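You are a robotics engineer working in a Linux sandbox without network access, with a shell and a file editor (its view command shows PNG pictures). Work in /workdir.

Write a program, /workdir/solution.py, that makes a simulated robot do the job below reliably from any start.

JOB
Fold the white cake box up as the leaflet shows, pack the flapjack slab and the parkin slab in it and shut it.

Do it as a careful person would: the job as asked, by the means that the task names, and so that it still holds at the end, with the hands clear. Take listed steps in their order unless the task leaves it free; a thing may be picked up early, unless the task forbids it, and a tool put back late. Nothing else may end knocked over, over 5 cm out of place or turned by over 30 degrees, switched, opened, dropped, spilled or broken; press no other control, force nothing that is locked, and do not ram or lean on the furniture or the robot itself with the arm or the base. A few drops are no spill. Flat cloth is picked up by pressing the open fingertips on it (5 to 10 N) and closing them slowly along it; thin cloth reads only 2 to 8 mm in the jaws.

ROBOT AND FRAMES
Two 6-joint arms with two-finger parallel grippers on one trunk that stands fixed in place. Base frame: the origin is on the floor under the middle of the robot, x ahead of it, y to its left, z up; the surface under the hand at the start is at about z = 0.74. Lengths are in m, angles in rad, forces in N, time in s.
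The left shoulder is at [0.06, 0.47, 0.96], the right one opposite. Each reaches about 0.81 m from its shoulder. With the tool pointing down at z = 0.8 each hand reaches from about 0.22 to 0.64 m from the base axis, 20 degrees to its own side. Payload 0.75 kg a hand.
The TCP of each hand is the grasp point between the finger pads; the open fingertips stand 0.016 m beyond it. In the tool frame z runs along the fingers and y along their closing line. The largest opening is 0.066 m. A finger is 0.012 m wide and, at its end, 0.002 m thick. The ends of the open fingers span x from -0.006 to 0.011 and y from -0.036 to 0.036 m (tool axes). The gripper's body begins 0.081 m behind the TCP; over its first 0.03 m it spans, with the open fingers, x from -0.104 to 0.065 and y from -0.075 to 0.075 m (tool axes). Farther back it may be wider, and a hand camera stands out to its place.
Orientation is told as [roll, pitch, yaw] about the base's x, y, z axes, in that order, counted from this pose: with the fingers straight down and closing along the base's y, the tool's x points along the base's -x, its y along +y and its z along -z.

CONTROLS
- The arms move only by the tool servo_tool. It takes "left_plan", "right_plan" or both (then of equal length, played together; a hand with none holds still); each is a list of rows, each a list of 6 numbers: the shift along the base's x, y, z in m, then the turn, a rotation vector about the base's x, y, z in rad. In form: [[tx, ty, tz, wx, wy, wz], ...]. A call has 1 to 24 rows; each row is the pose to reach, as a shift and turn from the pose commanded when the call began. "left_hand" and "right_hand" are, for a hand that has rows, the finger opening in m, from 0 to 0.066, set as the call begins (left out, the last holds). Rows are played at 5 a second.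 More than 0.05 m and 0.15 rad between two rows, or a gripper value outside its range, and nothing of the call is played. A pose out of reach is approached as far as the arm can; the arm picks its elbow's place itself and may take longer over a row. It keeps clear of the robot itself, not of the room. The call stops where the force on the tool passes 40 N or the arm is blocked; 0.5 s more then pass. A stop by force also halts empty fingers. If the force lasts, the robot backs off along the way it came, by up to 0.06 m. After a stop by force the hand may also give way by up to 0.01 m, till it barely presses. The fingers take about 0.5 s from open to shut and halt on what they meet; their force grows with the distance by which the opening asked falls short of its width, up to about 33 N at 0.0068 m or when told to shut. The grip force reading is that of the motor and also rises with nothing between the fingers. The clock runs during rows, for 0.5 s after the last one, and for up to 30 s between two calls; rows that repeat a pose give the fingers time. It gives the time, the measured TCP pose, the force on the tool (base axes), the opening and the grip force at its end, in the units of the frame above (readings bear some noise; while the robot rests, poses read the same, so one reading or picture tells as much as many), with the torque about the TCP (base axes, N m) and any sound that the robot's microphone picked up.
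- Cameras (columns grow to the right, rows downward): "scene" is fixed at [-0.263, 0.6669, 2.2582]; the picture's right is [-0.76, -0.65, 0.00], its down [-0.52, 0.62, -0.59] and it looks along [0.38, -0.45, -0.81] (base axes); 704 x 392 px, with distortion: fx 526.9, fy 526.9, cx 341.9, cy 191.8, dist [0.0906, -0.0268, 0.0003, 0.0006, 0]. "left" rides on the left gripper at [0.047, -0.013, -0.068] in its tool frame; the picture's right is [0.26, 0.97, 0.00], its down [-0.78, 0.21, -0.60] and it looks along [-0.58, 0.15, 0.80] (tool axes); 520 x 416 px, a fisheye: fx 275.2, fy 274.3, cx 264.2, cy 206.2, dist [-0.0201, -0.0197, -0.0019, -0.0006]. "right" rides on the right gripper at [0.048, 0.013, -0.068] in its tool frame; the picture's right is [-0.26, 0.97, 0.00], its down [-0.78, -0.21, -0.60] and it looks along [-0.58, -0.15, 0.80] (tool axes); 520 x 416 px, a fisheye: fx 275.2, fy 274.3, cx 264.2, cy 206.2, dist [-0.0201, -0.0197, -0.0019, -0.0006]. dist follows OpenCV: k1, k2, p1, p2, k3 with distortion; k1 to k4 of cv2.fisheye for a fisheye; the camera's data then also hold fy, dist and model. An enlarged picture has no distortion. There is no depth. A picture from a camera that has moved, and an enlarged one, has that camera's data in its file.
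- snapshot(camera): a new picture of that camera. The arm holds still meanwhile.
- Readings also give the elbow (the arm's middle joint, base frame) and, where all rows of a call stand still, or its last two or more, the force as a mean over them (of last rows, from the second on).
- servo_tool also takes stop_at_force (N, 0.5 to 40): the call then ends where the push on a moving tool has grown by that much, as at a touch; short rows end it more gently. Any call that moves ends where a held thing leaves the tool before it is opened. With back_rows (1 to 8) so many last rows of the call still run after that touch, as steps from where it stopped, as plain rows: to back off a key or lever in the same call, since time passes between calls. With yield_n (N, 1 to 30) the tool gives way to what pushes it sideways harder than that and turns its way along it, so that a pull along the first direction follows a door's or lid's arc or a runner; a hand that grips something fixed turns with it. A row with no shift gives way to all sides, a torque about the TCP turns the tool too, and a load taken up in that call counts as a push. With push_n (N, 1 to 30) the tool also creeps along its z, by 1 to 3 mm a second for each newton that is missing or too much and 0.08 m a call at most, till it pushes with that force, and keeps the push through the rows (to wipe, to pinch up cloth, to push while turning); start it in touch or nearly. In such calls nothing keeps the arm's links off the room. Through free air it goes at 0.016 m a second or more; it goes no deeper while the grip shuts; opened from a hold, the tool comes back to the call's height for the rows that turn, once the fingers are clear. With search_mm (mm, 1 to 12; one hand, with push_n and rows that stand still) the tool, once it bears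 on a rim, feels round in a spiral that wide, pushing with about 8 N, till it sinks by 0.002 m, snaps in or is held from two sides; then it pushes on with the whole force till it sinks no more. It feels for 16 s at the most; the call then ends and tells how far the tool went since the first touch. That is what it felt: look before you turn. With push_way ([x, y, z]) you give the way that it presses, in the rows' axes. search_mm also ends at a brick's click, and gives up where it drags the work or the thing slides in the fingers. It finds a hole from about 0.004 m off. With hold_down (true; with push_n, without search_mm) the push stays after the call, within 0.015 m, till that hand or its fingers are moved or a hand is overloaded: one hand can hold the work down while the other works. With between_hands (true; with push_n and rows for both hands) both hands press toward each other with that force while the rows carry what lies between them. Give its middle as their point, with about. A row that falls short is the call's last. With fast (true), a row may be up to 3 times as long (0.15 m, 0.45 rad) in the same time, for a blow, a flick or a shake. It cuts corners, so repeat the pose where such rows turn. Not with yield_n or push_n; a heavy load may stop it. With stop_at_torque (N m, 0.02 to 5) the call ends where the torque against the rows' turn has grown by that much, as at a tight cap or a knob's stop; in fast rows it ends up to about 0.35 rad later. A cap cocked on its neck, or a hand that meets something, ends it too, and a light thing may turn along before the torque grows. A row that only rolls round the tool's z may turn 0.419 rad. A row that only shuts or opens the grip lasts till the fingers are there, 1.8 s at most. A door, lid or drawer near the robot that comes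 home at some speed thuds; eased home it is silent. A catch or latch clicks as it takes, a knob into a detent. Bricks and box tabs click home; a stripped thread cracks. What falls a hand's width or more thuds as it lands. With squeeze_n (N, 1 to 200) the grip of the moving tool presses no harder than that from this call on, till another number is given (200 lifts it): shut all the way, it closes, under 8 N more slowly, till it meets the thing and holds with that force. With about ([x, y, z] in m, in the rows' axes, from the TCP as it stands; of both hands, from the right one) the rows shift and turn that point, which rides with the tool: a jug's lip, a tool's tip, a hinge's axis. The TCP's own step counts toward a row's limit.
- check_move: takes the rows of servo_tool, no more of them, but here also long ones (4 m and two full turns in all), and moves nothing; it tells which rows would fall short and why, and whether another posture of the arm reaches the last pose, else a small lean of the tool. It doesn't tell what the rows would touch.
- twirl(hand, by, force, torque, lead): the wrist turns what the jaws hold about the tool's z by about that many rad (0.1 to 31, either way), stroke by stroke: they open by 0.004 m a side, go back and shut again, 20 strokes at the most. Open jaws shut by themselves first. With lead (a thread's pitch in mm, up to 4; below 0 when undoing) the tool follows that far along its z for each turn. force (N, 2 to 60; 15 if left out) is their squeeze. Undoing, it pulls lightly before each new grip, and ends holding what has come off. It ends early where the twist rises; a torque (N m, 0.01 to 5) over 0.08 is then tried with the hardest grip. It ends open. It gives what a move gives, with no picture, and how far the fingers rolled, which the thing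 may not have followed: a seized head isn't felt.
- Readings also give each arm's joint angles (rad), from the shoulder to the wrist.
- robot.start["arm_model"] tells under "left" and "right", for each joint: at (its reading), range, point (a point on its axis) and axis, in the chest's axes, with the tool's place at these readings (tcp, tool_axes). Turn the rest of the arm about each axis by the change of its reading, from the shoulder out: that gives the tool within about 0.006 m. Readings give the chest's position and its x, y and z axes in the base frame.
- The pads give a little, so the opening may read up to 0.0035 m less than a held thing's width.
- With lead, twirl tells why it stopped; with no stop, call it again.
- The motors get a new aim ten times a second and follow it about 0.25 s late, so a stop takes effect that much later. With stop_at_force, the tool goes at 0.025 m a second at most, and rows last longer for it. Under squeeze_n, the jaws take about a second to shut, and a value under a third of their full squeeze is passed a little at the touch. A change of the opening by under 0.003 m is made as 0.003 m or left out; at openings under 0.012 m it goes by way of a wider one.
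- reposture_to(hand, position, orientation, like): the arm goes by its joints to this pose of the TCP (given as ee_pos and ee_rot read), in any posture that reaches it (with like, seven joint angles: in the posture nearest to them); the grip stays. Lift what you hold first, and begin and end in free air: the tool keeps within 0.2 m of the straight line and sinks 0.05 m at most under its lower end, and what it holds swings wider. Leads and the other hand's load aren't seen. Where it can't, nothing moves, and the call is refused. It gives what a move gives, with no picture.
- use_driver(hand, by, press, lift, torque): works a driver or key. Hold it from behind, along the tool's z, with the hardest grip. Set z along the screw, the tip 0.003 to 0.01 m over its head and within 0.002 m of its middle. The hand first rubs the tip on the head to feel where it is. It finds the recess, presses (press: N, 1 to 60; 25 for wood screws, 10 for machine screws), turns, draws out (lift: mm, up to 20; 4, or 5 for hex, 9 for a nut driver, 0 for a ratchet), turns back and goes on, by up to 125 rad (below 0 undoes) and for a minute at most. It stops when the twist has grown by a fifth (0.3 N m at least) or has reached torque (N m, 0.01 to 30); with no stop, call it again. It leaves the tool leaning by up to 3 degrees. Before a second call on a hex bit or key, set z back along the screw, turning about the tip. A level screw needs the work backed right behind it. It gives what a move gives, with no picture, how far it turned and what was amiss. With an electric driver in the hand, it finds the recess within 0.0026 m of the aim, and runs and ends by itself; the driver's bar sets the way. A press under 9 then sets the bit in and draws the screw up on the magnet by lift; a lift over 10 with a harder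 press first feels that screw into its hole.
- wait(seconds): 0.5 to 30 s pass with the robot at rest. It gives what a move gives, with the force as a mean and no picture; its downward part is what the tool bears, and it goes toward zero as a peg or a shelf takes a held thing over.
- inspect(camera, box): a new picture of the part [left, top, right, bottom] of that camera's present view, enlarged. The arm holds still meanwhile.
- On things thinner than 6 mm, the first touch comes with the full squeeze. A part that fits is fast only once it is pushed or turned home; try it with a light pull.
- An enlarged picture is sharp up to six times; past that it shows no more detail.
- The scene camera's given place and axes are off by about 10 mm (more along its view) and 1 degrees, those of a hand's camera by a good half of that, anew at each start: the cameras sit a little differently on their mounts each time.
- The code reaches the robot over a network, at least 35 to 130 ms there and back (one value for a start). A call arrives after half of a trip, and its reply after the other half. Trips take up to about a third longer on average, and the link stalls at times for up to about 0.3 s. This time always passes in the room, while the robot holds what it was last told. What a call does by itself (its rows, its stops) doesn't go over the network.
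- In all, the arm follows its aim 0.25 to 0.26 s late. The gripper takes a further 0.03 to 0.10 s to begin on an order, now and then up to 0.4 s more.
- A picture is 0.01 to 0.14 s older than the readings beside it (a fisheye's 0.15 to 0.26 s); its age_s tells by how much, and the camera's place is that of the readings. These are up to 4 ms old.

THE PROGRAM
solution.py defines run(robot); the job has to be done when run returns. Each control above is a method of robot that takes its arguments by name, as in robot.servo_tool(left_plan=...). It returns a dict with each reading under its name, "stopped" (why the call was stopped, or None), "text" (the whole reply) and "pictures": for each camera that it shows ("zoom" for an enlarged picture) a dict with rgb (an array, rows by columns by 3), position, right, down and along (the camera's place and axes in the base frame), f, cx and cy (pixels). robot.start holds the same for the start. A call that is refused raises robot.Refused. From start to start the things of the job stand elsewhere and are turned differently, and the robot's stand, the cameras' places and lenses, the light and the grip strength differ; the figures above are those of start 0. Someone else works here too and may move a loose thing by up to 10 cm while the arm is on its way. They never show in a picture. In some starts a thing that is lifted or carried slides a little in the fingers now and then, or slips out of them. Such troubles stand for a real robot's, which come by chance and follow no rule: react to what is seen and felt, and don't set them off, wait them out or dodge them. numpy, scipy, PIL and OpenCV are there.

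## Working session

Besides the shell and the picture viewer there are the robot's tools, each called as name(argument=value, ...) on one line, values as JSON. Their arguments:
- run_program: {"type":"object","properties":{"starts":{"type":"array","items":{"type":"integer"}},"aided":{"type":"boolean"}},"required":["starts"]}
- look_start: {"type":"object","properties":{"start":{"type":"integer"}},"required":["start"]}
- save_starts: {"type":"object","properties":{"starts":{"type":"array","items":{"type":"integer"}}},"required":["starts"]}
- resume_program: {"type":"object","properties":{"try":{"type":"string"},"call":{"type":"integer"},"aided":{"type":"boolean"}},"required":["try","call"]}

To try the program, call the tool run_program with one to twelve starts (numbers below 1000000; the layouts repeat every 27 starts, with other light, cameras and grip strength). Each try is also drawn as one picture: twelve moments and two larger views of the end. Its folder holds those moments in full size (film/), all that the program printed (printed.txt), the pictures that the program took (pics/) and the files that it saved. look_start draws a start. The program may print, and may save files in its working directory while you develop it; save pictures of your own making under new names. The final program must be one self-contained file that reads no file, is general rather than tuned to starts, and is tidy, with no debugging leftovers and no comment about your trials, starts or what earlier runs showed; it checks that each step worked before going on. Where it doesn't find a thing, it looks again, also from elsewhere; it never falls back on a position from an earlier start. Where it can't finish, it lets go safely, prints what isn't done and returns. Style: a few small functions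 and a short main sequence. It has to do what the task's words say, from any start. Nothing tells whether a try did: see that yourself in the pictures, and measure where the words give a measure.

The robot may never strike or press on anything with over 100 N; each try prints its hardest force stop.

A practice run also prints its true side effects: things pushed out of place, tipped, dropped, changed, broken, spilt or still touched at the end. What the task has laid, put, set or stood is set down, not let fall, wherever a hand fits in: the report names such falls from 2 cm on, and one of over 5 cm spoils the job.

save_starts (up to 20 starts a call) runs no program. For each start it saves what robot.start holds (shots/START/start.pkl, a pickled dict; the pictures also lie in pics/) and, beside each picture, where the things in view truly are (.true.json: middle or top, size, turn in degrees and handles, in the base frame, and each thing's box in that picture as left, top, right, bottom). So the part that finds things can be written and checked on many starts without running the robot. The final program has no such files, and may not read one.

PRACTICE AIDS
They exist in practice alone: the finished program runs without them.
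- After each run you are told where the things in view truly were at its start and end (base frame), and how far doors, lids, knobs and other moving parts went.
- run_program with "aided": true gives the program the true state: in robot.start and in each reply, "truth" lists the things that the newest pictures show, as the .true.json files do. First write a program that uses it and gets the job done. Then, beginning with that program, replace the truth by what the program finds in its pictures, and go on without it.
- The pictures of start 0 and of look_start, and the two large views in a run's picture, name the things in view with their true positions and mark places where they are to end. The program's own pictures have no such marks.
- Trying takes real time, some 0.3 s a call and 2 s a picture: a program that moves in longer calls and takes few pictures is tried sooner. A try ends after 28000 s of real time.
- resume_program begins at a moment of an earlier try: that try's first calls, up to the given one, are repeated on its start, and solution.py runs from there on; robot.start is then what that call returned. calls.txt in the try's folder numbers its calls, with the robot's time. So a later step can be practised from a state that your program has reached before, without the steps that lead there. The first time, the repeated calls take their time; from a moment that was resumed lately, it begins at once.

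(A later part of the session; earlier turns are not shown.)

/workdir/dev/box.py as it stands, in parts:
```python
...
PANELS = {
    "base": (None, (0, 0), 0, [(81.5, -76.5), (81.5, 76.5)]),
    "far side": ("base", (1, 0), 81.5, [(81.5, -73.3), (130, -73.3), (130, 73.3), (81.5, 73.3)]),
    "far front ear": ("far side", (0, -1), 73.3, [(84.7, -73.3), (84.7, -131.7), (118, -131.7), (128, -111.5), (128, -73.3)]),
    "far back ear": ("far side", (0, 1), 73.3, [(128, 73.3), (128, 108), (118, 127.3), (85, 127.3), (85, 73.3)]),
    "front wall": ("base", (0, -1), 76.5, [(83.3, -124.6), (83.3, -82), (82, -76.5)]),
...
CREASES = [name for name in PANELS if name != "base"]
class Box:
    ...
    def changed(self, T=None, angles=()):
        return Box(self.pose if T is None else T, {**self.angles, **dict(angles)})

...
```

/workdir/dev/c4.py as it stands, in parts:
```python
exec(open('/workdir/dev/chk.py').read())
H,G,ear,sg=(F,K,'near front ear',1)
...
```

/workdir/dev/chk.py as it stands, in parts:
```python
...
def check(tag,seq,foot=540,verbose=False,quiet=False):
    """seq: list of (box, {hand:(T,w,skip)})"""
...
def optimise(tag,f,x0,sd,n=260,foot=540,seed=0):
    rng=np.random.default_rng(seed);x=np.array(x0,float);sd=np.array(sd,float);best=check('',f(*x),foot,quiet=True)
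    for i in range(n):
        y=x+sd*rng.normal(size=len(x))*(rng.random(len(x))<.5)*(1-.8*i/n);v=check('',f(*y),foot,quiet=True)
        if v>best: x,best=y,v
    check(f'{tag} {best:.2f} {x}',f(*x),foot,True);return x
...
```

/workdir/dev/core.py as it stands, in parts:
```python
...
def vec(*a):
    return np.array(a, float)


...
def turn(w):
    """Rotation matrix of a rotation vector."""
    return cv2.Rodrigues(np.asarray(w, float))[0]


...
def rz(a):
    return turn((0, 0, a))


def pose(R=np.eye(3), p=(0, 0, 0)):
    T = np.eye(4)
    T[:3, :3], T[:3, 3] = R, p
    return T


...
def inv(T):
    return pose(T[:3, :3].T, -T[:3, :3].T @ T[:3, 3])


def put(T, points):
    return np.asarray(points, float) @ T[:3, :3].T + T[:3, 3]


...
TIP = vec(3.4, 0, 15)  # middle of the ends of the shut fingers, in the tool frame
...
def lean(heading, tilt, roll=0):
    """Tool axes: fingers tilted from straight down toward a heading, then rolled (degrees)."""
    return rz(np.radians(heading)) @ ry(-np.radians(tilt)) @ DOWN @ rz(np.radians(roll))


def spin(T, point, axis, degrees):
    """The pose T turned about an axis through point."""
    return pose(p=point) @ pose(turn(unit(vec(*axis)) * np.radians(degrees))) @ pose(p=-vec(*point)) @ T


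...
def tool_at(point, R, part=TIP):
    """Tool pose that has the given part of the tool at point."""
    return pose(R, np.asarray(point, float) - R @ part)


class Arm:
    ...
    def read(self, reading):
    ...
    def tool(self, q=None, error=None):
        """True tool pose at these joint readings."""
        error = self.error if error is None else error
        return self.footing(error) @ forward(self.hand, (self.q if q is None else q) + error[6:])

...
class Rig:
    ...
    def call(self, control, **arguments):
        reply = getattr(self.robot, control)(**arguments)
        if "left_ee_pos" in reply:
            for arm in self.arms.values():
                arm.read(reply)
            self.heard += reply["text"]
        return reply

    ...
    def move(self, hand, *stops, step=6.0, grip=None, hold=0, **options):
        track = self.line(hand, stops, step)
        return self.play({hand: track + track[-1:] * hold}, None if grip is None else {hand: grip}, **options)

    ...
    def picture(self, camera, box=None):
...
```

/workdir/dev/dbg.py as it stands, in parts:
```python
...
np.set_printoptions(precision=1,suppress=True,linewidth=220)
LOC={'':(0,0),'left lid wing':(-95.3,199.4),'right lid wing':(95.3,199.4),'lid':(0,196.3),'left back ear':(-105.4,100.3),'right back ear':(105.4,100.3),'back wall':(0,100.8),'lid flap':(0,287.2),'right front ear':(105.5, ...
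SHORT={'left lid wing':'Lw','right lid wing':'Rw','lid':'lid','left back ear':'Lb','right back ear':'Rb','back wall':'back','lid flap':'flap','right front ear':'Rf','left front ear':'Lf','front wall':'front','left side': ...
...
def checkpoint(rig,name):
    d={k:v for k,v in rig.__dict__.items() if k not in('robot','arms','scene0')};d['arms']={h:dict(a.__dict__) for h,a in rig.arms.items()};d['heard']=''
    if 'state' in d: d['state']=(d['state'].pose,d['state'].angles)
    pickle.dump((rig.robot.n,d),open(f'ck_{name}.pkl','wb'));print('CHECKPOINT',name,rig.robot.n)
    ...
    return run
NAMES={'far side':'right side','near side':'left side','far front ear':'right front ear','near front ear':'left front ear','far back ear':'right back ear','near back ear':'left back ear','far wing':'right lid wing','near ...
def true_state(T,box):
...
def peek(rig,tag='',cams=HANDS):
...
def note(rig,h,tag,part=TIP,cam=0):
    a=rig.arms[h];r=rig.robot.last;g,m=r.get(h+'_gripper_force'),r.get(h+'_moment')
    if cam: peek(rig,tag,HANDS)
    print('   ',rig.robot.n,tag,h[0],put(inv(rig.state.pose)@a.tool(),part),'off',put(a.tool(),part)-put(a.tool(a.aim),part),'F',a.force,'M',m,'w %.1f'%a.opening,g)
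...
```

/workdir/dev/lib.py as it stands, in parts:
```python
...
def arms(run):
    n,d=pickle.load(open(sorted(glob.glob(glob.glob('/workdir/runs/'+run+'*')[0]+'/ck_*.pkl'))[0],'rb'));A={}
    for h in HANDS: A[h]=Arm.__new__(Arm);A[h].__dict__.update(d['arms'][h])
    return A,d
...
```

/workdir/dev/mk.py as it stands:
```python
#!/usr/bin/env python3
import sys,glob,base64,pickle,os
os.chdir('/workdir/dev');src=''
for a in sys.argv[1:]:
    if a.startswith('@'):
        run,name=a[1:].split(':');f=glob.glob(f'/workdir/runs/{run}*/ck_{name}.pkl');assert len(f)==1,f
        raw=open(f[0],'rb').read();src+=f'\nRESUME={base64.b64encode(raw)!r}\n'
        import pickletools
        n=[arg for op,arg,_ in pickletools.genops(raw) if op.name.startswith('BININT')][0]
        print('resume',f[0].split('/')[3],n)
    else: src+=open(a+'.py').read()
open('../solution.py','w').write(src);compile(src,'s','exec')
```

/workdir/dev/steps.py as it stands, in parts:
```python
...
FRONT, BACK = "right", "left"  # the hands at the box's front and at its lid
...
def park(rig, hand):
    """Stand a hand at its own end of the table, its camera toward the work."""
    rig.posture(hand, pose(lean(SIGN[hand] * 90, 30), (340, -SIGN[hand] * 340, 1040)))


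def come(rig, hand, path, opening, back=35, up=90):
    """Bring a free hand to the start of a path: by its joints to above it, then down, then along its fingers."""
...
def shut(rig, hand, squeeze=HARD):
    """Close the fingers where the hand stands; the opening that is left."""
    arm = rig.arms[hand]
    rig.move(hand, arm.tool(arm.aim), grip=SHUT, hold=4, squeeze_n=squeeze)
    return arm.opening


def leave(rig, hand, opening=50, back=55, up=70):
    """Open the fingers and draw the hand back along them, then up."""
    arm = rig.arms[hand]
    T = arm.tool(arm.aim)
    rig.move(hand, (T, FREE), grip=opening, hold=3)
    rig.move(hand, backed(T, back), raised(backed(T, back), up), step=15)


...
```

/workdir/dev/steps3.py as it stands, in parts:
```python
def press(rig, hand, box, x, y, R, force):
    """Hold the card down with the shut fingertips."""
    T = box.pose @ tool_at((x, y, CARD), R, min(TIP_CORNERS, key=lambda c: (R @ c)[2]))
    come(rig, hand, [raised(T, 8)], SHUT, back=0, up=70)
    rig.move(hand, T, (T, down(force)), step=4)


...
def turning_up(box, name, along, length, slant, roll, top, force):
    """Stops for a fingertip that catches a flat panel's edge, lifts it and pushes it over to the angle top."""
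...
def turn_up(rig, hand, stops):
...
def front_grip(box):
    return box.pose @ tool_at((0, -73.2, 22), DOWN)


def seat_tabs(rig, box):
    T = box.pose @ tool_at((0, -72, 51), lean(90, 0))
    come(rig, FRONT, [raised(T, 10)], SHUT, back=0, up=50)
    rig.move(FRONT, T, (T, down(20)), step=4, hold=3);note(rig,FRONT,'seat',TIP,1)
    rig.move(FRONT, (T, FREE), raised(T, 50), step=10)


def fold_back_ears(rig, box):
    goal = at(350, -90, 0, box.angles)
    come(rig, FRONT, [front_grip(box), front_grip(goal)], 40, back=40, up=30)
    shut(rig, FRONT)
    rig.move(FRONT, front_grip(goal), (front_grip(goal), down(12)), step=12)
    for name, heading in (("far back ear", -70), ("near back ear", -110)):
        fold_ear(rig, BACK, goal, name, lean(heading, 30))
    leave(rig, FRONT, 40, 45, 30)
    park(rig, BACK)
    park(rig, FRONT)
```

View /tmp/m.png

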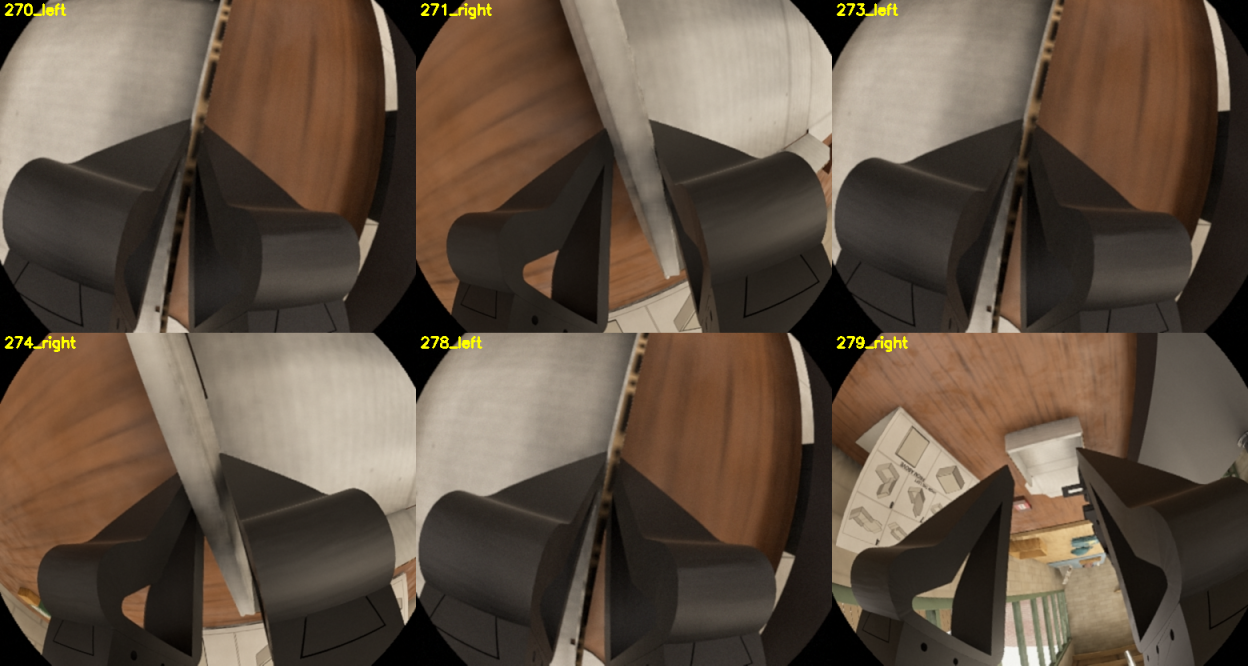

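```bash
cd /workdir/dev; cat > e19.py <<'E'
@guarded
def run(rig):
    box=rig.state
    seat_tabs(rig,box);park(rig,FRONT);box=peek(rig,'seated');checkpoint(rig,'seated')
    leave(rig,BACK,40,50,40);park(rig,BACK);box=peek(rig,'left')
    fold_back_ears(rig,box);box=peek(rig,'bears',('left','right','scene'));checkpoint(rig,'bears')
E
./mk.py core see box track steps steps2 steps3 slab dbg @033:front e19
```

```text
resume 033_start11 232
```

resume_program(try="033_start11", call=232, aided=true)

```text
start 11: the program ran to its end; ended at 501 s after 50 calls; force stops 0; side effects: none; picture: runs/034_start11/film.png
truly, at the start (base frame, m): white cake box middle [0.336, 0.004, 0.741], turned 1.0 degrees; flapjack slab middle [0.413, -0.319, 0.75], turned -60.0 degrees; white cake box inside top [0.336, 0.006, 0.743], turned 1.0 degrees; parkin slab middle [0.545, 0.309, 0.75], turned 88.0 degrees; white cake box back wall middle [0.333, 0.105, 0.741], turned to -0.0 degrees (shut 90.0, open 0.0); white cake box lid middle [0.331, 0.2, 0.741], turned to 0.0 degrees (shut 90.0, open 0.0); white cake box left back ear middle [0.228, 0.102, 0.741], turned to 0.0 degrees (shut 90.0, open 0.0); white cake box right back ear middle [0.439, 0.107, 0.741], turned to 0.0 degrees (shut 90.0, open 0.0); white cake box left lid wing middle [0.236, 0.201, 0.741], turned to 0.0 degrees (shut 90.0, open 0.0); white cake box right lid wing middle [0.427, 0.206, 0.741], turned to 0.0 degrees (shut 90.0, open 0.0); white cake box lid flap middle [0.329, 0.291, 0.741], turned to 0.0 degrees (shut 90.0, open 0.0); white cake box left side middle [0.23, 0.002, 0.741], turned to -0.0 degrees (shut 90.0, open 0.0); white cake box right side middle [0.441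, 0.007, 0.741], turned to -0.0 degrees (shut 90.0, open 0.0); white cake box left front ear middle [0.232, -0.101, 0.741], turned to -0.0 degrees (shut 90.0, open 0.0); white cake box front wall middle [0.338, -0.097, 0.741], turned to -0.0 degrees (shut 90.0, open 0.0); white cake box wall top middle [0.338, -0.124, 0.741], turned to -0.0 degrees (shut 90.0, open 0.0)
truly, at the end (base frame, m): white cake box middle [0.348, -0.091, 0.742], turned 0.0 degrees; flapjack slab middle [0.569, -0.451, 0.75], turned 0.0 degrees; white cake box inside top [0.348, -0.089, 0.743], turned 0.0 degrees; parkin slab middle [0.545, 0.309, 0.75], turned 88.0 degrees; white cake box wall top middle [0.349, -0.164, 0.79], turned to 89.0 degrees (shut 90.0, open 0.0); white cake box front wall middle [0.349, -0.168, 0.766], turned to 89.4 degrees (shut 90.0, open 0.0); white cake box lid flap middle [0.346, 0.196, 0.742], turned to 0.5 degrees (shut 90.0, open 0.0); white cake box left side middle [0.267, -0.091, 0.766], turned to 89.8 degrees (shut 90.0, open 0.0); white cake box lid middle [0.347, 0.105, 0.741], turned to 0.0 degrees (shut 90.0, open 0.0); white cake box right side middle [0.43, -0.09, 0.766], turned to 89.2 degrees (shut 90.0, open 0.0); white cake box left lid wing middle [0.251, 0.108, 0.742], turned to 0.2 degrees (shut 90.0, open 0.0); white cake box right lid wing middle [0.442, 0.109, 0.742], turned to 1.3 degrees (shut 90.0, open 0.0); white cake box left back ear middle [0.293, -0.014, 0.766], turned to 80.3 degrees (shut 90.0, open 0.0); white cake box right back ear middle [0.402, -0.015, 0.766], turned to 85.8 degrees (shut 90.0, open 0.0); white cake box back wall middle [0.347, 0.01, 0.742], turned to -0.0 degrees (shut 90.0, open 0.0)
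truly, parts that move: white cake box back wall turns from 90 (shut) to 0 (open) degrees: -0 at the start, -0.2 to 2.5 on the way, -0 at the end; white cake box lid turns from 90 (shut) to 0 (open) degrees: 0 at the start, 0 to 5.3 on the way, 0 at the end; white cake box left back ear turns from 90 (shut) to 0 (open) degrees: 0 at the start, -1 to 137.1 on the way, 80.3 at the end; white cake box right back ear turns from 90 (shut) to 0 (open) degrees: 0 at the start, -1 to 145.9 on the way, 85.8 at the end; white cake box left lid wing turns from 90 (shut) to 0 (open) degrees: 0 at the start, 0 to 0.3 on the way, 0.2 at the end; white cake box right lid wing turns from 90 (shut) to 0 (open) degrees: 0 at the start, 0 to 1.3 on the way, 1.3 at the end; white cake box lid flap turns from 90 (shut) to 0 (open) degrees: 0 at the start, 0 to 0.5 on the way, 0.5 at the end; white cake box left side turns from 90 (shut) to 0 (open) degrees: -0 at the start, -0 to 91 on the way, 89.8 at the end
   NOTE 237 ['heard: click, click']
239 seat | R=89 Rf=90? front=90 top=90 inner=89 Rw=1 L=90 Lf=90 | [375.2  12.6   0. ] [0. 0. 0.]
    239 seat r [  0.1 -72.   50.5] off [ 0.2 -0.1 -0.5] F [-0.3 -0.1 19.8] M [0.1, -0.06, 0.0] w 0.0 24.1
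243 seated | R=89 Rf=90? front=89 top=90 inner=89 Rw=1 L=90 Lf=90 | [375.2  12.3   0. ] [0. 0. 0.]
CHECKPOINT seated 243
248 left | R=89 Rf=90? front=89 top=90 inner=89 Rw=1 L=90 Lf=90? | [375.2  12.3   0. ] [ 0.  0. -0.]
266 swept | R=89 Rf=90? Rb=146 front=90 top=90 inner=90 Rw=1 L=90 Lf=90 | [348.3 -90.4   0. ] [0.  0.  0.4]
    266 swept l [62.  54.  38.8] off [ 5.1 -0.9  3. ] F [-3.5  5.5  2.4] M [-0.05, -0.07, 0.01] w 0.0 25.3
274 swept | R=89 Rf=90 Rb=86 front=90 top=90 inner=90 Rw=1? L=90 Lf=90 Lb=137 | [348.1 -90.8   0. ] [0.  0.  0.5]
    274 swept l [-55.7  54.5  35.7] off [-3.8 -1.8  0.3] F [-1.9  4.5  0.8] M [-0.02, -0.06, -0.01] w 0.0 25.6
282 bears | R=89 Rf=90? Rb=86 front=89 top=89 inner=90 Rw=1 L=90 Lf=90 Lb=80 | [348.2 -91.    0. ] [0.  0.  0.5]
CHECKPOINT bears 282
```

```bash
cd /workdir/dev; cat > e20.py <<'E'
@guarded
def run(rig):
    box=rig.state
    press(rig,FRONT,box,-10,165,lean(90,22),20);note(rig,FRONT,'press',TIP,1);checkpoint(rig,'pressed')
    turn_up(rig,BACK,turning_up(box,'far wing',215,40.7,-25,90,155,9))
    park(rig,BACK);box=peek(rig,'fw');checkpoint(rig,'fw')
E
cat > c5.py <<'E'
exec(open('/workdir/dev/chk.py').read())
_at=at
for f in ('steps','steps2','steps3'): exec(open(f+'.py').read())
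at=_at
A={k:90 for k in CREASES if 'side' in k or 'front' in k or k in('wall top','inner wall')}
b=at(348,-91,0,A).changed(angles={'far back ear':78,'near back ear':78})
for px,py,hd,tl in ((-10,165,22,0),(-20,150,90,22),(-10,150,90,30),(-30,165,70,30)):
  for roll in (90,-90):
    S=turning_up(b,'far wing',215,40.7,-25,roll,155,9)
    check(f'{px} {py} {roll}',[(b,{F:(b.pose@tool_at((px,py,3),lean(hd,tl)),0,['lid']),K:(T,50,['far wing','lid'])}) for T,p in S],verbose=False)
E
python3 c5.py
```

```text
-10 165 90 Rreach=-23@0 Lleaf=39@1 hands=1@10
-10 165 -90 Rreach=-23@0 Lleaf=38@1 hands=1@11
-20 150 90 Lleaf=39@1 hands=16@7
-20 150 -90 Lleaf=38@1 hands=23@7
-10 150 90 Rcard=14@0near back ear Lleaf=39@1 hands=20@11
-10 150 -90 Rcard=14@0near back ear Lleaf=38@1 hands=42@11
-30 165 90 Rj5=22@0 Rplate=50@0 Rcard=1@0near back ear Lleaf=39@1 hands=26@11
-30 165 -90 Rj5=22@0 Rplate=50@0 Rcard=1@0near back ear Lleaf=38@1 hands=33@9
```

```bash
cd /workdir/dev; cat > e20.py <<'E'
@guarded
def run(rig):
    box=rig.state
    press(rig,FRONT,box,-15,155,lean(90,26),20);note(rig,FRONT,'press',TIP,1);checkpoint(rig,'pressed')
    turn_up(rig,BACK,turning_up(box,'far wing',215,40.7,-25,-90,155,9))
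    park(rig,BACK);box=peek(rig,'fw');checkpoint(rig,'fw')
E
./mk.py core see box track steps steps2 steps3 slab dbg @034:bears e20
```

```text
resume 034_start11 282
```

resume_program(try="034_start11", call=282, aided=true)

```text
start 11: the program ran to its end; ended at 545 s after 29 calls; force stops 0; side effects: bake box lid is still touched; picture: runs/035_start11/film.png
truly, at the start (base frame, m): white cake box middle [0.336, 0.004, 0.741], turned 1.0 degrees; flapjack slab middle [0.413, -0.319, 0.75], turned -60.0 degrees; white cake box inside top [0.336, 0.006, 0.743], turned 1.0 degrees; parkin slab middle [0.545, 0.309, 0.75], turned 88.0 degrees; white cake box back wall middle [0.333, 0.105, 0.741], turned to -0.0 degrees (shut 90.0, open 0.0); white cake box lid middle [0.331, 0.2, 0.741], turned to 0.0 degrees (shut 90.0, open 0.0); white cake box left back ear middle [0.228, 0.102, 0.741], turned to 0.0 degrees (shut 90.0, open 0.0); white cake box right back ear middle [0.439, 0.107, 0.741], turned to 0.0 degrees (shut 90.0, open 0.0); white cake box left lid wing middle [0.236, 0.201, 0.741], turned to 0.0 degrees (shut 90.0, open 0.0); white cake box right lid wing middle [0.427, 0.206, 0.741], turned to 0.0 degrees (shut 90.0, open 0.0); white cake box lid flap middle [0.329, 0.291, 0.741], turned to 0.0 degrees (shut 90.0, open 0.0); white cake box left side middle [0.23, 0.002, 0.741], turned to -0.0 degrees (shut 90.0, open 0.0); white cake box right side middle [0.441, 0.007, 0.741], turned to -0.0 degrees (shut 90.0, open 0.0); white cake box left front ear middle [0.232, -0.101, 0.741], turned to -0.0 degrees (shut 90.0, open 0.0); white cake box front wall middle [0.338, -0.097, 0.741], turned to -0.0 degrees (shut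 90.0, open 0.0); white cake box wall top middle [0.338, -0.124, 0.741], turned to -0.0 degrees (shut 90.0, open 0.0)
truly, at the end (base frame, m): white cake box middle [0.351, -0.089, 0.742], turned 2.0 degrees; flapjack slab middle [0.569, -0.451, 0.75], turned 0.0 degrees; parkin slab middle [0.545, 0.309, 0.75], turned 88.0 degrees; white cake box lid middle [0.344, 0.107, 0.741], turned to 0.0 degrees (shut 90.0, open 0.0); white cake box back wall middle [0.347, 0.012, 0.741], turned to -0.0 degrees (shut 90.0, open 0.0); white cake box left back ear middle [0.293, -0.013, 0.766], turned to 80.3 degrees (shut 90.0, open 0.0); white cake box left lid wing middle [0.248, 0.107, 0.742], turned to 0.2 degrees (shut 90.0, open 0.0); white cake box right lid wing middle [0.417, 0.113, 0.759], turned to 102.7 degrees (shut 90.0, open 0.0); white cake box right back ear middle [0.403, -0.012, 0.766], turned to 85.8 degrees (shut 90.0, open 0.0); white cake box lid flap middle [0.341, 0.198, 0.742], turned to 0.5 degrees (shut 90.0, open 0.0); white cake box left side middle [0.269, -0.092, 0.766], turned to 89.8 degrees (shut 90.0, open 0.0); white cake box right side middle [0.433, -0.086, 0.766], turned to 89.2 degrees (shut 90.0, open 0.0); white cake box inner wall middle [0.353, -0.159, 0.766], turned to 90.1 degrees (shut 90.0, open 0.0); white cake box wall top middle [0.353, -0.162, 0.79], turned to 89.0 degrees (shut 90.0, open 0.0); box leaflet middle [0.704, -0.042, 0.873], turned -89.0 degrees
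truly, parts that move: white cake box back wall turns from 90 (shut) to 0 (open) degrees: -0 at the start, -0.2 to -0 on the way, -0 at the end; white cake box lid turns from 90 (shut) to 0 (open) degrees: 0 at the start, 0 to 0 on the way, 0 at the end; white cake box left back ear turns from 90 (shut) to 0 (open) degrees: 0 at the start, -0.9 to 137.1 on the way, 80.3 at the end; white cake box right back ear turns from 90 (shut) to 0 (open) degrees: 0 at the start, -1 to 145.9 on the way, 85.8 at the end; white cake box left lid wing turns from 90 (shut) to 0 (open) degrees: 0 at the start, 0 to 0.3 on the way, 0.2 at the end; white cake box right lid wing turns from 90 (shut) to 0 (open) degrees: 0 at the start, 0 to 172 on the way, 102.7 at the end; white cake box lid flap turns from 90 (shut) to 0 (open) degrees: 0 at the start, 0 to 0.5 on the way, 0.5 at the end; white cake box left side turns from 90 (shut) to 0 (open) degrees: -0 at the start, -0 to 89.9 on the way, 89.8 at the end
290 press | R=89 Rf=90? Rb=86 front=89 top=89 inner=90? Rw=1 L=90 Lf=90? Lb=80 | [348.2 -90.9   0. ] [0.  0.  0.5]
    290 press r [-17.  159.2   4.5] off [-0.2 -0.1 -0.6] F [-0.8 -0.5 20.8] M [-0.14, 0.18, 0.01] w 0.0 23.2
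CHECKPOINT pressed 290
297 edge | R=89 Rf=90? Rb=86 front=89? top=89? inner=90? Rw=1 L=90 Lf=90? Lb=80 | [348.1 -90.9   0. ] [0.  0.  0.4]
    297 edge l [ 92.6 214.2   7.6] off [-0.8  3.6  1.2] F [ 8.1 -2.  -0.8] M [0.04, -0.24, 0.09] w 50.6 2.4
300 30 | R=89 Rf=90? Rb=86 front=89? top=89? inner=90? Rw=22 L=90 Lf=90? Lb=80 | [350.3 -89.1   0. ] [0.  0.  1.8]
    300 30 l [ 90.  214.3  22.3] off [-1.1  7.7 -4.5] F [11.4 -2.6 -6.9] M [0.07, -0.21, 0.02] w 50.8 2.8
303 90 | R=89 Rf=90? Rb=86 front=89? top=89? inner=90? Rw=80 L=90 Lf=90? Lb=80 | [350.8 -89.    0. ] [0. 0. 2.]
    303 90 l [ 59.5 213.1  37.2] off [2.  6.  0.8] F [ 7.2 -0.8 -1.1] M [0.07, -0.04, -0.03] w 50.5 1.9
307 top | R=89? Rf=90? Rb=86 front=89? top=89? inner=90? Rw=172 L=90? Lf=90? Lb=80 | [350.6 -89.    0. ] [0. 0. 2.]
    307 top l [ 25.4 213.6  13.7] off [-5.3  5.5 -7.6] F [ 4.2 -0.4  7.7] M [0.0, -0.21, -0.07] w 50.2 0.7
311 fw | R=89 Rf=90? Rb=86 front=89? top=89 inner=90 Rw=103 L=90 Lf=90? Lb=80 | [350.7 -89.    0. ] [0. 0. 2.]
CHECKPOINT fw 311
```

```bash
cd /workdir/dev; cat > c6.py <<'E'
exec(open('/workdir/dev/chk.py').read())
_at=at
for f in ('steps','steps2','steps3'): exec(open(f+'.py').read())
at=_at
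from multiprocessing import Pool
A={k:90 for k in CREASES if 'side' in k or 'front' in k or k in('wall top','inner wall')}
A.update({'far back ear':80,'near back ear':80})
def job(a):
    name,L,ang,roll,tip,x0,sd,foot=a
    def f(X,Y,al,sl,px,py,hd,tl,hr):
        b=at(X,Y,0,ang);py=np.clip(py,140,255);px=np.clip(px,-60,60)
        al=np.clip(al,185,235) if 'wing' in name else np.clip(al,-45,45)
        S=turning_up(b,name,al,L,np.clip(sl,-35,35),roll,150,9)
        t=b.changed(spin(b.pose,put(b.pose,(0,76.5,1.5)),(-1,0,0),tip),{'back wall':tip})
        H=b.pose@tool_at((px,py,3),lean(hd,tl,hr))
        return [(t.changed(angles={name:g}),{F:(H,0,['lid']),K:(S[i][0],50,[name,'lid'])}) for i,g in ((1,0),(5,30),(7,90),(9,120),(11,150))]
    optimise(f'{name} r{roll} tip{tip}',f,x0,sd,n=220,foot=foot)
J=[];sd=(15,25,12,10,20,20,30,10,40)
for tip in (0,50):
  for roll in (90,-90):
    J.append(('near wing',40.7,{**A,'far wing':95},roll,tip,(400,-90,215,25,20,170,110,25,0),sd,540))
    J.append(('flap',38.8,{**A,'far wing':95,'near wing':95},roll,tip,(380,-110,0,0,0,150,90,25,0),sd,540))
    J.append(('far wing',40.7,A,roll,tip,(340,-90,215,-25,-20,170,80,25,0),sd,540))
with Pool(2) as p: p.map(job,J,1)
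E
time OMP_NUM_THREADS=1 python3 c6.py
```

```text
real	1m13.882s
user	2m22.873s
sys	0m0.185s
```

```bash
cd /workdir/dev; time OMP_NUM_THREADS=1 python3 -u c6.py
```

```text
flap r90 tip0 1.24 [383. -96.  32.   9. -34. 135.  81.  32. -20.] Rj5=24@0 hands=48@4
    left [32. 39. 94. 17. 51. 20.] [39. 43. 82. 16. 57. 29.]
    right [ 56.  47.  84.  33.  24. -72.] [ 56.  47.  84.  33.  24. -72.]
near wing r90 tip0 1.22 [422. -94. 245.  41. -20. 113.  69.  27.  77.] Lj5=20@1 Lplate=55@0
    left [ 42.  28. 129. 114.  21.  19.] [ 34.  31. 117.  81.  23.  47.]
    right [54. 52. 71. 14. 32. 51.] [54. 52. 71. 14. 32. 51.]
near wing r-90 tip0 1.21 [421. -86. 257.  42. -21. 118.  66.  28.  60.] Lj5=20@1 Lplate=54@0
    left [ 42.  27. 130. -67. -21.  20.] [  34.   30.  117. -100.  -24.   48.]
    right [55. 53. 69. 10. 31. 41.] [55. 53. 69. 10. 31. 41.]
far wing r90 tip0 1.74 [329. -84. 236. -46. -18. 144. 104.  29. -16.] 
    left [ 27.  42.  95.  52.  47. -98.] [  32.   32.  112.   60.   41. -104.]
    right [ 58.  50.  76.  33.  39. -85.] [ 58.  50.  76.  33.  39. -85.]
flap r-90 tip0 1.10 [ 384. -177.   15.   10.  -35.   72.   83.   32.  -23.] Rj5=21@0 hands=42@4
    left [  41.   44.   84.   17.   55. -150.] [  47.   50.   66.   16.   64. -141.]
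    right [  50.   38.  102.   57.   21. -107.] [  50.   38.  102.   57.   21. -107.]
far wing r-90 tip0 1.70 [ 325. -138.  241.  -53.    5.   68.  102.   21.  -20.] 
    left [32. 46. 89. 51. 46. 88.] [ 38.  36. 106.  60.  39.  83.]
    right [ 54.  45.  83.  25.  40. -84.] [ 54.  45.  83.  25.  40. -84.]
near wing r90 tip50 1.02 [ 419. -133.  245.   40.   31.  166.   66.   29.   49.] Rroom=15@0j2 Rcard=16@0base Lj5=17@1 Lplate=52@0 hands=47@4
    left [ 47.  30. 124. 112.  18.  26.] [ 39.  33. 112.  77.  21.  56.]
    right [49. 55. 66. 14. 32. 23.] [49. 55. 66. 14. 32. 23.]
flap r90 tip50 0.49 [ 370. -113.    4.    3.   -4.  154.  106.   31.  -30.] Rcard=11@0wall top hands=18@4
    left [ 38.  33. 105.  16.  39.  26.] [45. 37. 93. 13. 46. 36.]
    right [  50.   53.   71.   38.   44. -111.] [  50.   53.   71.   38.   44. -111.]
near wing r-90 tip50 1.03 [ 419. -124.  252.   44.  -24.  175.   87.   30.   79.] Rroom=16@0j2 Lj5=18@1 Lplate=53@0 hands=46@4
    left [ 47.  30. 124. -69. -18.  27.] [  39.   32.  112. -104.  -22.   57.]
    right [51. 54. 68. 29. 37. 23.] [51. 54. 68. 29. 37. 23.]
far wing r90 tip50 1.56 [ 314. -124.  242.  -35.  -18.  165.  118.   34.  -22.] 
    left [ 32.  43.  93.  52.  45. -93.] [ 38.  33. 109.  61.  38. -99.]
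    right [  55.   49.   79.   45.   44. -116.] [  55.   49.   79.   45.   44. -116.]
flap r-90 tip50 0.46 [ 371. -120.    6.   11.   -0.  150.   98.   29.  -30.] Rcard=9@0base hands=17@4
    left [  37.   36.   99.   19.   49. -157.] [  44.   41.   86.   18.   56. -148.]
    right [  51.   50.   75.   35.   39. -101.] [  51.   50.   75.   35.   39. -101.]
far wing r-90 tip50 1.49 [330. -90. 247. -44. -21. 167.  95.  31.   4.] 
    left [27. 43. 94. 52. 47. 82.] [ 32.  33. 112.  60.  40.  76.]
    right [ 60.  50.  77.  35.  32. -58.] [ 60.  50.  77.  35.  32. -58.]
real	1m15.937s
user	2m28.309s
sys	0m0.146s
```

```bash
cd /workdir/dev; cat > e21.py <<'E'
def slide(rig, box, goal):
    come(rig, FRONT, [front_grip(box), front_grip(goal)], 40, back=40, up=30)
    shut(rig, FRONT)
    rig.move(FRONT, front_grip(goal), step=12,hold=2)
    leave(rig, FRONT, 40, 45, 30)
@guarded
def run(rig):
    box=rig.state
    leave(rig,FRONT,0,20,80)
    slide(rig,box,at(420,-100,0,box.angles));park(rig,FRONT);box=peek(rig,'slid')
    press(rig,FRONT,box,-10,150,lean(68,28,65),20);note(rig,FRONT,'press',TIP,1)
    turn_up(rig,BACK,turning_up(box,'near wing',225,40.7,35,90,135,9))
    park(rig,BACK);leave(rig,FRONT,0,20,80);park(rig,FRONT);box=peek(rig,'nw');checkpoint(rig,'wings')
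    slide(rig,box,at(385,-100,0,box.angles));park(rig,FRONT);box=peek(rig,'slid')
    press(rig,FRONT,box,-25,145,lean(81,32,-20),20);note(rig,FRONT,'press',TIP,1);checkpoint(rig,'pressed')
    turn_up(rig,BACK,turning_up(box,'flap',10,38.8,9,90,135,9))
    park(rig,BACK);leave(rig,FRONT,0,20,80);park(rig,FRONT);box=peek(rig,'flap',('left','right','scene'));checkpoint(rig,'flap')
E
./mk.py core see box track steps steps2 steps3 slab dbg @035:fw e21
```

```text
resume 035_start11 311
```

resume_program(try="035_start11", call=311, aided=true)

```text
start 11: the program ran to its end; ended at 686 s after 93 calls; force stops 0; side effects: none; picture: runs/036_start11/film.png
truly, at the start (base frame, m): white cake box middle [0.336, 0.004, 0.741], turned 1.0 degrees; flapjack slab middle [0.413, -0.319, 0.75], turned -60.0 degrees; white cake box inside top [0.336, 0.006, 0.743], turned 1.0 degrees; parkin slab middle [0.545, 0.309, 0.75], turned 88.0 degrees; white cake box back wall middle [0.333, 0.105, 0.741], turned to -0.0 degrees (shut 90.0, open 0.0); white cake box lid middle [0.331, 0.2, 0.741], turned to 0.0 degrees (shut 90.0, open 0.0); white cake box left back ear middle [0.228, 0.102, 0.741], turned to 0.0 degrees (shut 90.0, open 0.0); white cake box right back ear middle [0.439, 0.107, 0.741], turned to 0.0 degrees (shut 90.0, open 0.0); white cake box left lid wing middle [0.236, 0.201, 0.741], turned to 0.0 degrees (shut 90.0, open 0.0); white cake box right lid wing middle [0.427, 0.206, 0.741], turned to 0.0 degrees (shut 90.0, open 0.0); white cake box lid flap middle [0.329, 0.291, 0.741], turned to 0.0 degrees (shut 90.0, open 0.0); white cake box left side middle [0.23, 0.002, 0.741], turned to -0.0 degrees (shut 90.0, open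 0.0); white cake box right side middle [0.441, 0.007, 0.741], turned to -0.0 degrees (shut 90.0, open 0.0); white cake box left front ear middle [0.232, -0.101, 0.741], turned to -0.0 degrees (shut 90.0, open 0.0); white cake box front wall middle [0.338, -0.097, 0.741], turned to -0.0 degrees (shut 90.0, open 0.0); white cake box wall top middle [0.338, -0.124, 0.741], turned to -0.0 degrees (shut 90.0, open 0.0)
truly, at the end (base frame, m): white cake box middle [0.388, -0.1, 0.742], turned 0.0 degrees; flapjack slab middle [0.569, -0.451, 0.75], turned 0.0 degrees; white cake box inside top [0.388, -0.099, 0.743], turned 0.0 degrees; parkin slab middle [0.545, 0.309, 0.75], turned 88.0 degrees; white cake box wall top middle [0.388, -0.174, 0.79], turned to 87.6 degrees (shut 90.0, open 0.0); white cake box front wall middle [0.388, -0.177, 0.766], turned to 89.4 degrees (shut 90.0, open 0.0); white cake box inner wall middle [0.388, -0.17, 0.766], turned to 91.5 degrees (shut 90.0, open 0.0); white cake box lid flap middle [0.391, 0.187, 0.742], turned to 0.2 degrees (shut 90.0, open 0.0); white cake box left side middle [0.307, -0.1, 0.766], turned to 89.8 degrees (shut 90.0, open 0.0); white cake box left lid wing middle [0.295, 0.1, 0.742], turned to 0.3 degrees (shut 90.0, open 0.0); white cake box right side middle [0.47, -0.101, 0.766], turned to 89.2 degrees (shut 90.0, open 0.0); white cake box lid middle [0.39, 0.096, 0.741], turned to 0.0 degrees (shut 90.0, open 0.0); white cake box right lid wing middle [0.463, 0.098, 0.759], turned to 102.7 degrees (shut 90.0, open 0.0); white cake box left back ear middle [0.334, -0.022, 0.766], turned to 80.2 degrees (shut 90.0, open 0.0); white cake box right back ear middle [0.444, -0.026, 0.766], turned to 85.7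 degrees (shut 90.0, open 0.0)
truly, parts that move: white cake box back wall turns from 90 (shut) to 0 (open) degrees: -0 at the start, -0 to -0 on the way, -0 at the end; white cake box lid turns from 90 (shut) to 0 (open) degrees: 0 at the start, 0 to 0.1 on the way, 0 at the end; white cake box left back ear turns from 90 (shut) to 0 (open) degrees: 0 at the start, 0 to 80.3 on the way, 80.2 at the end; white cake box right back ear turns from 90 (shut) to 0 (open) degrees: 0 at the start, 0 to 85.8 on the way, 85.7 at the end; white cake box left lid wing turns from 90 (shut) to 0 (open) degrees: 0 at the start, 0 to 0.3 on the way, 0.3 at the end; white cake box right lid wing turns from 90 (shut) to 0 (open) degrees: 0 at the start, 0 to 172 on the way, 102.7 at the end; white cake box lid flap turns from 90 (shut) to 0 (open) degrees: 0 at the start, 0 to 0.5 on the way, 0.2 at the end; white cake box left side turns from 90 (shut) to 0 (open) degrees: -0 at the start, -0 to 89.8 on the way, 89.8 at the end
 -1.4 20.5] M [0.17, 0.14, 0.03] w 0.0 23.3
344 edge | R=89 Rf=90 Rb=86? front=89? top=88? inner=91 Rw=103 L=90 Lf=90? Lb=80 | [420.1 -99.1   0. ] [0. 0. 0.]
    344 edge l [-91.8 221.1   8.3] off [2.3 0.7 1.2] F [-9.6  4.3  7.5] M [-0.1, 0.3, -0.17] w 50.8 3.2
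347 30 | R=89 Rf=90 Rb=86 front=89? top=88? inner=91 Rw=103 L=90 Lf=90? Lb=80 | [419.9 -99.2   0. ] [ 0.  0. -0.]
    347 30 l [-76.5 223.8  30.2] off [12.1  3.4  2.8] F [-1.1 -0.4 -3.3] M [-0.05, 0.03, -0.09] w 49.8 0.1
350 90 | R=89 Rf=90 Rb=86 front=89? top=88? inner=91 Rw=103 L=90 Lf=90? Lb=80 | [419.9 -99.2   0. ] [ 0.  0. -0.]
    350 90 l [-45.3 226.   39.3] off [9.6 5.4 2.2] F [-4.1  2.2  2.2] M [0.04, -0.08, 0.01] w 49.8 0.0
354 top | R=89 Rf=90 Rb=86 front=89? top=88? inner=91 Rw=103 L=90 Lf=90? Lb=80 | [419.9 -99.2   0. ] [ 0.  0. -0.]
    354 top l [-25.1 230.3  24.2] off [ 9.1  9.6 -5.7] F [-1.9  1.   1.8] M [0.05, -0.02, 0.02] w 49.8 0.0
361 nw | R=89 Rf=90 Rb=86 front=89 top=88 inner=91 Rw=103 L=90 Lf=90? Lb=80 | [419.9 -99.    0. ] [ 0.  0. -0.]
CHECKPOINT wings 361
373 slid | R=89 Rf=90? Rb=86 front=89 top=88 inner=92 Rw=103 L=90 Lf=90? Lb=80 | [ 387.5 -101.2    0. ] [ 0.   0.  -0.4]
380 press | R=89 Rf=90? Rb=86 front=89 top=88 inner=92 Rw=103 L=90 Lf=90? Lb=80 | [ 387.5 -101.2    0. ] [ 0.   0.  -0.4]
    380 press r [-24.  148.5   4.7] off [ 0.3 -0.9 -1.1] F [-4.3 -6.5 24.4] M [-0.08, -0.01, -0.05] w 0.0 23.4
CHECKPOINT pressed 380
386 edge | R=89? Rf=90? Rb=86 front=89? top=88? inner=92? Rw=103 L=90? Lf=90? Lb=80 | [ 387.6 -101.1    0. ] [ 0.   0.  -0.4]
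    386 edge l [  5.6 280.6   6.3] off [ 0.4 -1.4  1.2] F [-5.9 10.6  5.5] M [0.32, -0.03, -0.03] w 50.9 3.7
389 30 | R=89 Rf=90? Rb=86 front=89? top=88? inner=92? Rw=103 L=90 Lf=90? Lb=80 | [ 387.5 -101.2    0. ] [ 0.   0.  -0.4]
    389 30 l [  1.8 260.8  29.2] off [ -3.6 -16.    4.7] F [ 0.1  0.2 -1.7] M [-0.04, -0.01, -0.02] w 49.8 0.1
392 90 | R=89 Rf=90 Rb=86 front=89? top=88? inner=92 Rw=103 L=90 Lf=90? Lb=80 | [ 387.5 -101.2    0. ] [ 0.   0.  -0.4]
    392 90 l [  2.7 232.   37.4] off [ -2.6 -12.7   3.6] F [-4.2  3.4  1.9] M [-0.01, -0.04, 0.0] w 49.8 0.0
396 top | R=89? Rf=90? Rb=86 front=89? top=88? inner=92 Rw=103 L=90 Lf=90? Lb=80 | [ 387.5 -101.     0. ] [ 0.   0.  -0.4]
    396 top l [ -1.6 215.8  23.1] off [-6.8 -9.1 -3.7] F [-2.8  2.2  1.6] M [0.03, 0.02, -0.08] w 49.8 0.0
404 flap | R=89 Rf=90? Rb=86 front=89 top=88 inner=92 Rw=103 L=90 Lf=90? Lb=80 | [ 388.4 -100.4    0. ] [ 0.   0.  -0.5]
CHECKPOINT flap 404
```

```bash
cd /workdir/dev; cat >> dbg.py <<'E'
def angle(rig,h,name,tag,part=TIP):
    rig.picture(h);a=rig.arms[h];t=[t for t in rig.robot.last.get('truth',[]) if t['name']=='white cake box '+NAMES.get(name,name)]
    print('   ',rig.robot.n,tag,'%.1f'%t[0]['now'] if t else '?','tip',put(inv(rig.state.pose)@a.tool(),part),'off',put(a.tool(),part)-put(a.tool(a.aim),part),'F',a.force)
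E
cat > e22.py <<'E'
def edge_stop(box,name,along,reach,height,inward,downward,tilt=10,slant=0,yaw=0,roll=90,corner=0):
    _, way, place, _ = PANELS[name]
    out = vec(*way, 0)
    side = np.cross((0, 0, 1), out)
    R = rz(np.radians(yaw))@turn(side * np.radians(tilt)) @ turn(out * np.radians(slant)) @ lean(np.degrees(np.arctan2(out[1], out[0])), 0, roll)
    y=25*np.sign(R[:,1]@out)
    finger=sorted([vec(x,y,15) for x in (-1.5,8.3)],key=lambda c:(R@c)@side)[corner]
    T = box.pose @ tool_at(out * (place + reach) + np.abs(side) * along + (0, 0, height), R, finger)
    return (T, box.pose[:3, :3] @ -(out * inward + (0, 0, downward))),finger
@guarded
def run(rig):
    box=rig.state;L=38.8;n='flap'
    S=lambda *a,**k:edge_stop(box,n,10,*a,**k)[0]
    c=edge_stop(box,n,10,0,0,0,0)[1]
    come(rig,BACK,[S(L+9,7,0,0)],50,back=0,up=60)
    rig.move(BACK,S(L+9,0,0,3),S(L,0,2,3),S(L,0,10,1),step=3,hold=2);angle(rig,BACK,n,'edge',c)
    for z,d in ((0,-1),(1.5,-2),(3,-3),(4.5,-3.5)):
        rig.move(BACK,S(L,z,10,d),step=1,hold=2);angle(rig,BACK,n,f'z{z}',c)
    rig.call('wait',seconds=15);angle(rig,BACK,n,'held',c)
    rig.move(BACK,S(L,4.5,4,-2),S(L+6,4.5,0,0),step=2,hold=2);angle(rig,BACK,n,'off',c)
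    rig.call('wait',seconds=5);angle(rig,BACK,n,'later',c)
E
./mk.py core see box track steps steps2 steps3 slab dbg @036:pressed e22
```

```text
resume 036_start11 380
```

resume_program(try="036_start11", call=380, aided=true)

```text
start 11: the program ran to its end; ended at 691 s after 22 calls; force stops 0; side effects: bake box lid is still touched; picture: runs/037_start11/film.png
truly, at the start (base frame, m): white cake box middle [0.336, 0.004, 0.741], turned 1.0 degrees; flapjack slab middle [0.413, -0.319, 0.75], turned -60.0 degrees; white cake box inside top [0.336, 0.006, 0.743], turned 1.0 degrees; parkin slab middle [0.545, 0.309, 0.75], turned 88.0 degrees; white cake box back wall middle [0.333, 0.105, 0.741], turned to -0.0 degrees (shut 90.0, open 0.0); white cake box lid middle [0.331, 0.2, 0.741], turned to 0.0 degrees (shut 90.0, open 0.0); white cake box left back ear middle [0.228, 0.102, 0.741], turned to 0.0 degrees (shut 90.0, open 0.0); white cake box right back ear middle [0.439, 0.107, 0.741], turned to 0.0 degrees (shut 90.0, open 0.0); white cake box left lid wing middle [0.236, 0.201, 0.741], turned to 0.0 degrees (shut 90.0, open 0.0); white cake box right lid wing middle [0.427, 0.206, 0.741], turned to 0.0 degrees (shut 90.0, open 0.0); white cake box lid flap middle [0.329, 0.291, 0.741], turned to 0.0 degrees (shut 90.0, open 0.0); white cake box left side middle [0.23, 0.002, 0.741], turned to -0.0 degrees (shut 90.0, open 0.0); white cake box right side middle [0.441, 0.007, 0.741], turned to -0.0 degrees (shut 90.0, open 0.0); white cake box left front ear middle [0.232, -0.101, 0.741], turned to -0.0 degrees (shut 90.0, open 0.0); white cake box front wall middle [0.338, -0.097, 0.741], turned to -0.0 degrees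 (shut 90.0, open 0.0); white cake box wall top middle [0.338, -0.124, 0.741], turned to -0.0 degrees (shut 90.0, open 0.0)
truly, at the end (base frame, m): white cake box middle [0.387, -0.102, 0.742], turned -1.0 degrees; flapjack slab middle [0.569, -0.451, 0.75], turned 0.0 degrees; parkin slab middle [0.545, 0.309, 0.75], turned 88.0 degrees; white cake box lid flap middle [0.392, 0.185, 0.741], turned to -0.0 degrees (shut 90.0, open 0.0); white cake box back wall middle [0.388, -0.001, 0.741], turned to -0.0 degrees (shut 90.0, open 0.0); white cake box lid middle [0.39, 0.094, 0.741], turned to 0.1 degrees (shut 90.0, open 0.0); white cake box left back ear middle [0.333, -0.023, 0.766], turned to 80.2 degrees (shut 90.0, open 0.0); white cake box left lid wing middle [0.295, 0.099, 0.742], turned to 0.3 degrees (shut 90.0, open 0.0); white cake box right back ear middle [0.443, -0.028, 0.766], turned to 85.7 degrees (shut 90.0, open 0.0); white cake box right lid wing middle [0.463, 0.096, 0.759], turned to 102.7 degrees (shut 90.0, open 0.0); white cake box left side middle [0.305, -0.1, 0.766], turned to 89.8 degrees (shut 90.0, open 0.0); white cake box right side middle [0.468, -0.103, 0.766], turned to 89.2 degrees (shut 90.0, open 0.0); white cake box inner wall middle [0.385, -0.171, 0.766], turned to 91.5 degrees (shut 90.0, open 0.0); white cake box wall top middle [0.385, -0.175, 0.79], turned to 87.6 degrees (shut 90.0, open 0.0); box leaflet middle [0.704, -0.042, 0.873], turned -89.0 degrees
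truly, parts that move: white cake box back wall turns from 90 (shut) to 0 (open) degrees: -0 at the start, -0 to -0 on the way, -0 at the end; white cake box lid turns from 90 (shut) to 0 (open) degrees: 0 at the start, 0 to 0.1 on the way, 0.1 at the end; white cake box left back ear turns from 90 (shut) to 0 (open) degrees: 0 at the start, 0 to 80.3 on the way, 80.2 at the end; white cake box right back ear turns from 90 (shut) to 0 (open) degrees: 0 at the start, 0 to 85.8 on the way, 85.7 at the end; white cake box left lid wing turns from 90 (shut) to 0 (open) degrees: 0 at the start, 0 to 0.3 on the way, 0.3 at the end; white cake box right lid wing turns from 90 (shut) to 0 (open) degrees: 0 at the start, 0 to 102.8 on the way, 102.7 at the end; white cake box lid flap turns from 90 (shut) to 0 (open) degrees: 0 at the start, 0 to 11.4 on the way, -0 at the end; white cake box left side turns from 90 (shut) to 0 (open) degrees: -0 at the start, -0 to 89.8 on the way, 89.8 at the end
    388 edge 0.1 tip [  9.7 305.    0.9] off [-0.3 -1.6  0.9] F [-6.4  9.7  2.1]
    390 z0 0.1 tip [  9.8 304.9   0.9] off [-0.2 -1.7  0.9] F [-3.8 10.6  2.9]
    392 z1.5 1.0 tip [  9.8 304.9   1.4] off [-0.2 -1.7 -0.1] F [ 0.1  8.1 -5. ]
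    394 z3 4.5 tip [ 10.6 304.8   3.8] off [ 0.6 -1.8  0.8] F [ 0.5  7.3 -5.3]
    396 z4.5 7.1 tip [ 10.5 304.8   6. ] off [ 0.5 -1.8  1.5] F [-0.9  6.8 -4.8]
    398 held 11.4 tip [ 12.  304.    8.6] off [ 2.  -2.6  4.1] F [-0.9  6.5 -3.5]
    400 off -0.0 tip [  9.5 311.5   5.1] off [-0.5 -1.1  0.6] F [ 4.1 -3.6 -2.3]
    402 later -0.0 tip [  9.6 311.9   5.6] off [-0.4 -0.7  1.1] F [ 3.  -1.9 -3.1]
```

```bash
cd /workdir/dev; python3 - <<'E'
s=open('e22.py').read()
s=s[:s.index('@guarded')]+'''@guarded
def run(rig):
    box=rig.state;L=38.8;n='flap'
    S=lambda *a,**k:edge_stop(box,n,10,*a,corner=1,**k)[0]
    c=edge_stop(box,n,10,0,0,0,0,corner=1)[1]
    come(rig,BACK,[S(L+9,7,0,0,yaw=12)],50,back=0,up=60)
    rig.move(BACK,S(L+9,0,0,3,yaw=12),S(L,0,2,3,yaw=12),S(L,0,10,1,yaw=12),step=3,hold=2);angle(rig,BACK,n,'edge',c)
    rig.move(BACK,S(L,5,10,-2,yaw=12,slant=22),step=2,hold=2);angle(rig,BACK,n,'rocked',c)
    rig.move(BACK,S(L,5,10,-2,yaw=-3,slant=22),step=2,hold=2);angle(rig,BACK,n,'under',c)
    for a in (15,30,45):
        r=np.radians(a)
        rig.move(BACK,S(L*np.cos(r),L*np.sin(r),10,-5*np.cos(r),slant=22),step=4,hold=2);angle(rig,BACK,n,f'a{a}',c)
    rig.move(BACK,S(L+6,25,0,0,slant=22),step=4,hold=2);angle(rig,BACK,n,'off',c)
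'''
open('e22.py','w').write(s)
E
./mk.py core see box track steps steps2 steps3 slab dbg @036:pressed e22
```

```text
resume 036_start11 380
```

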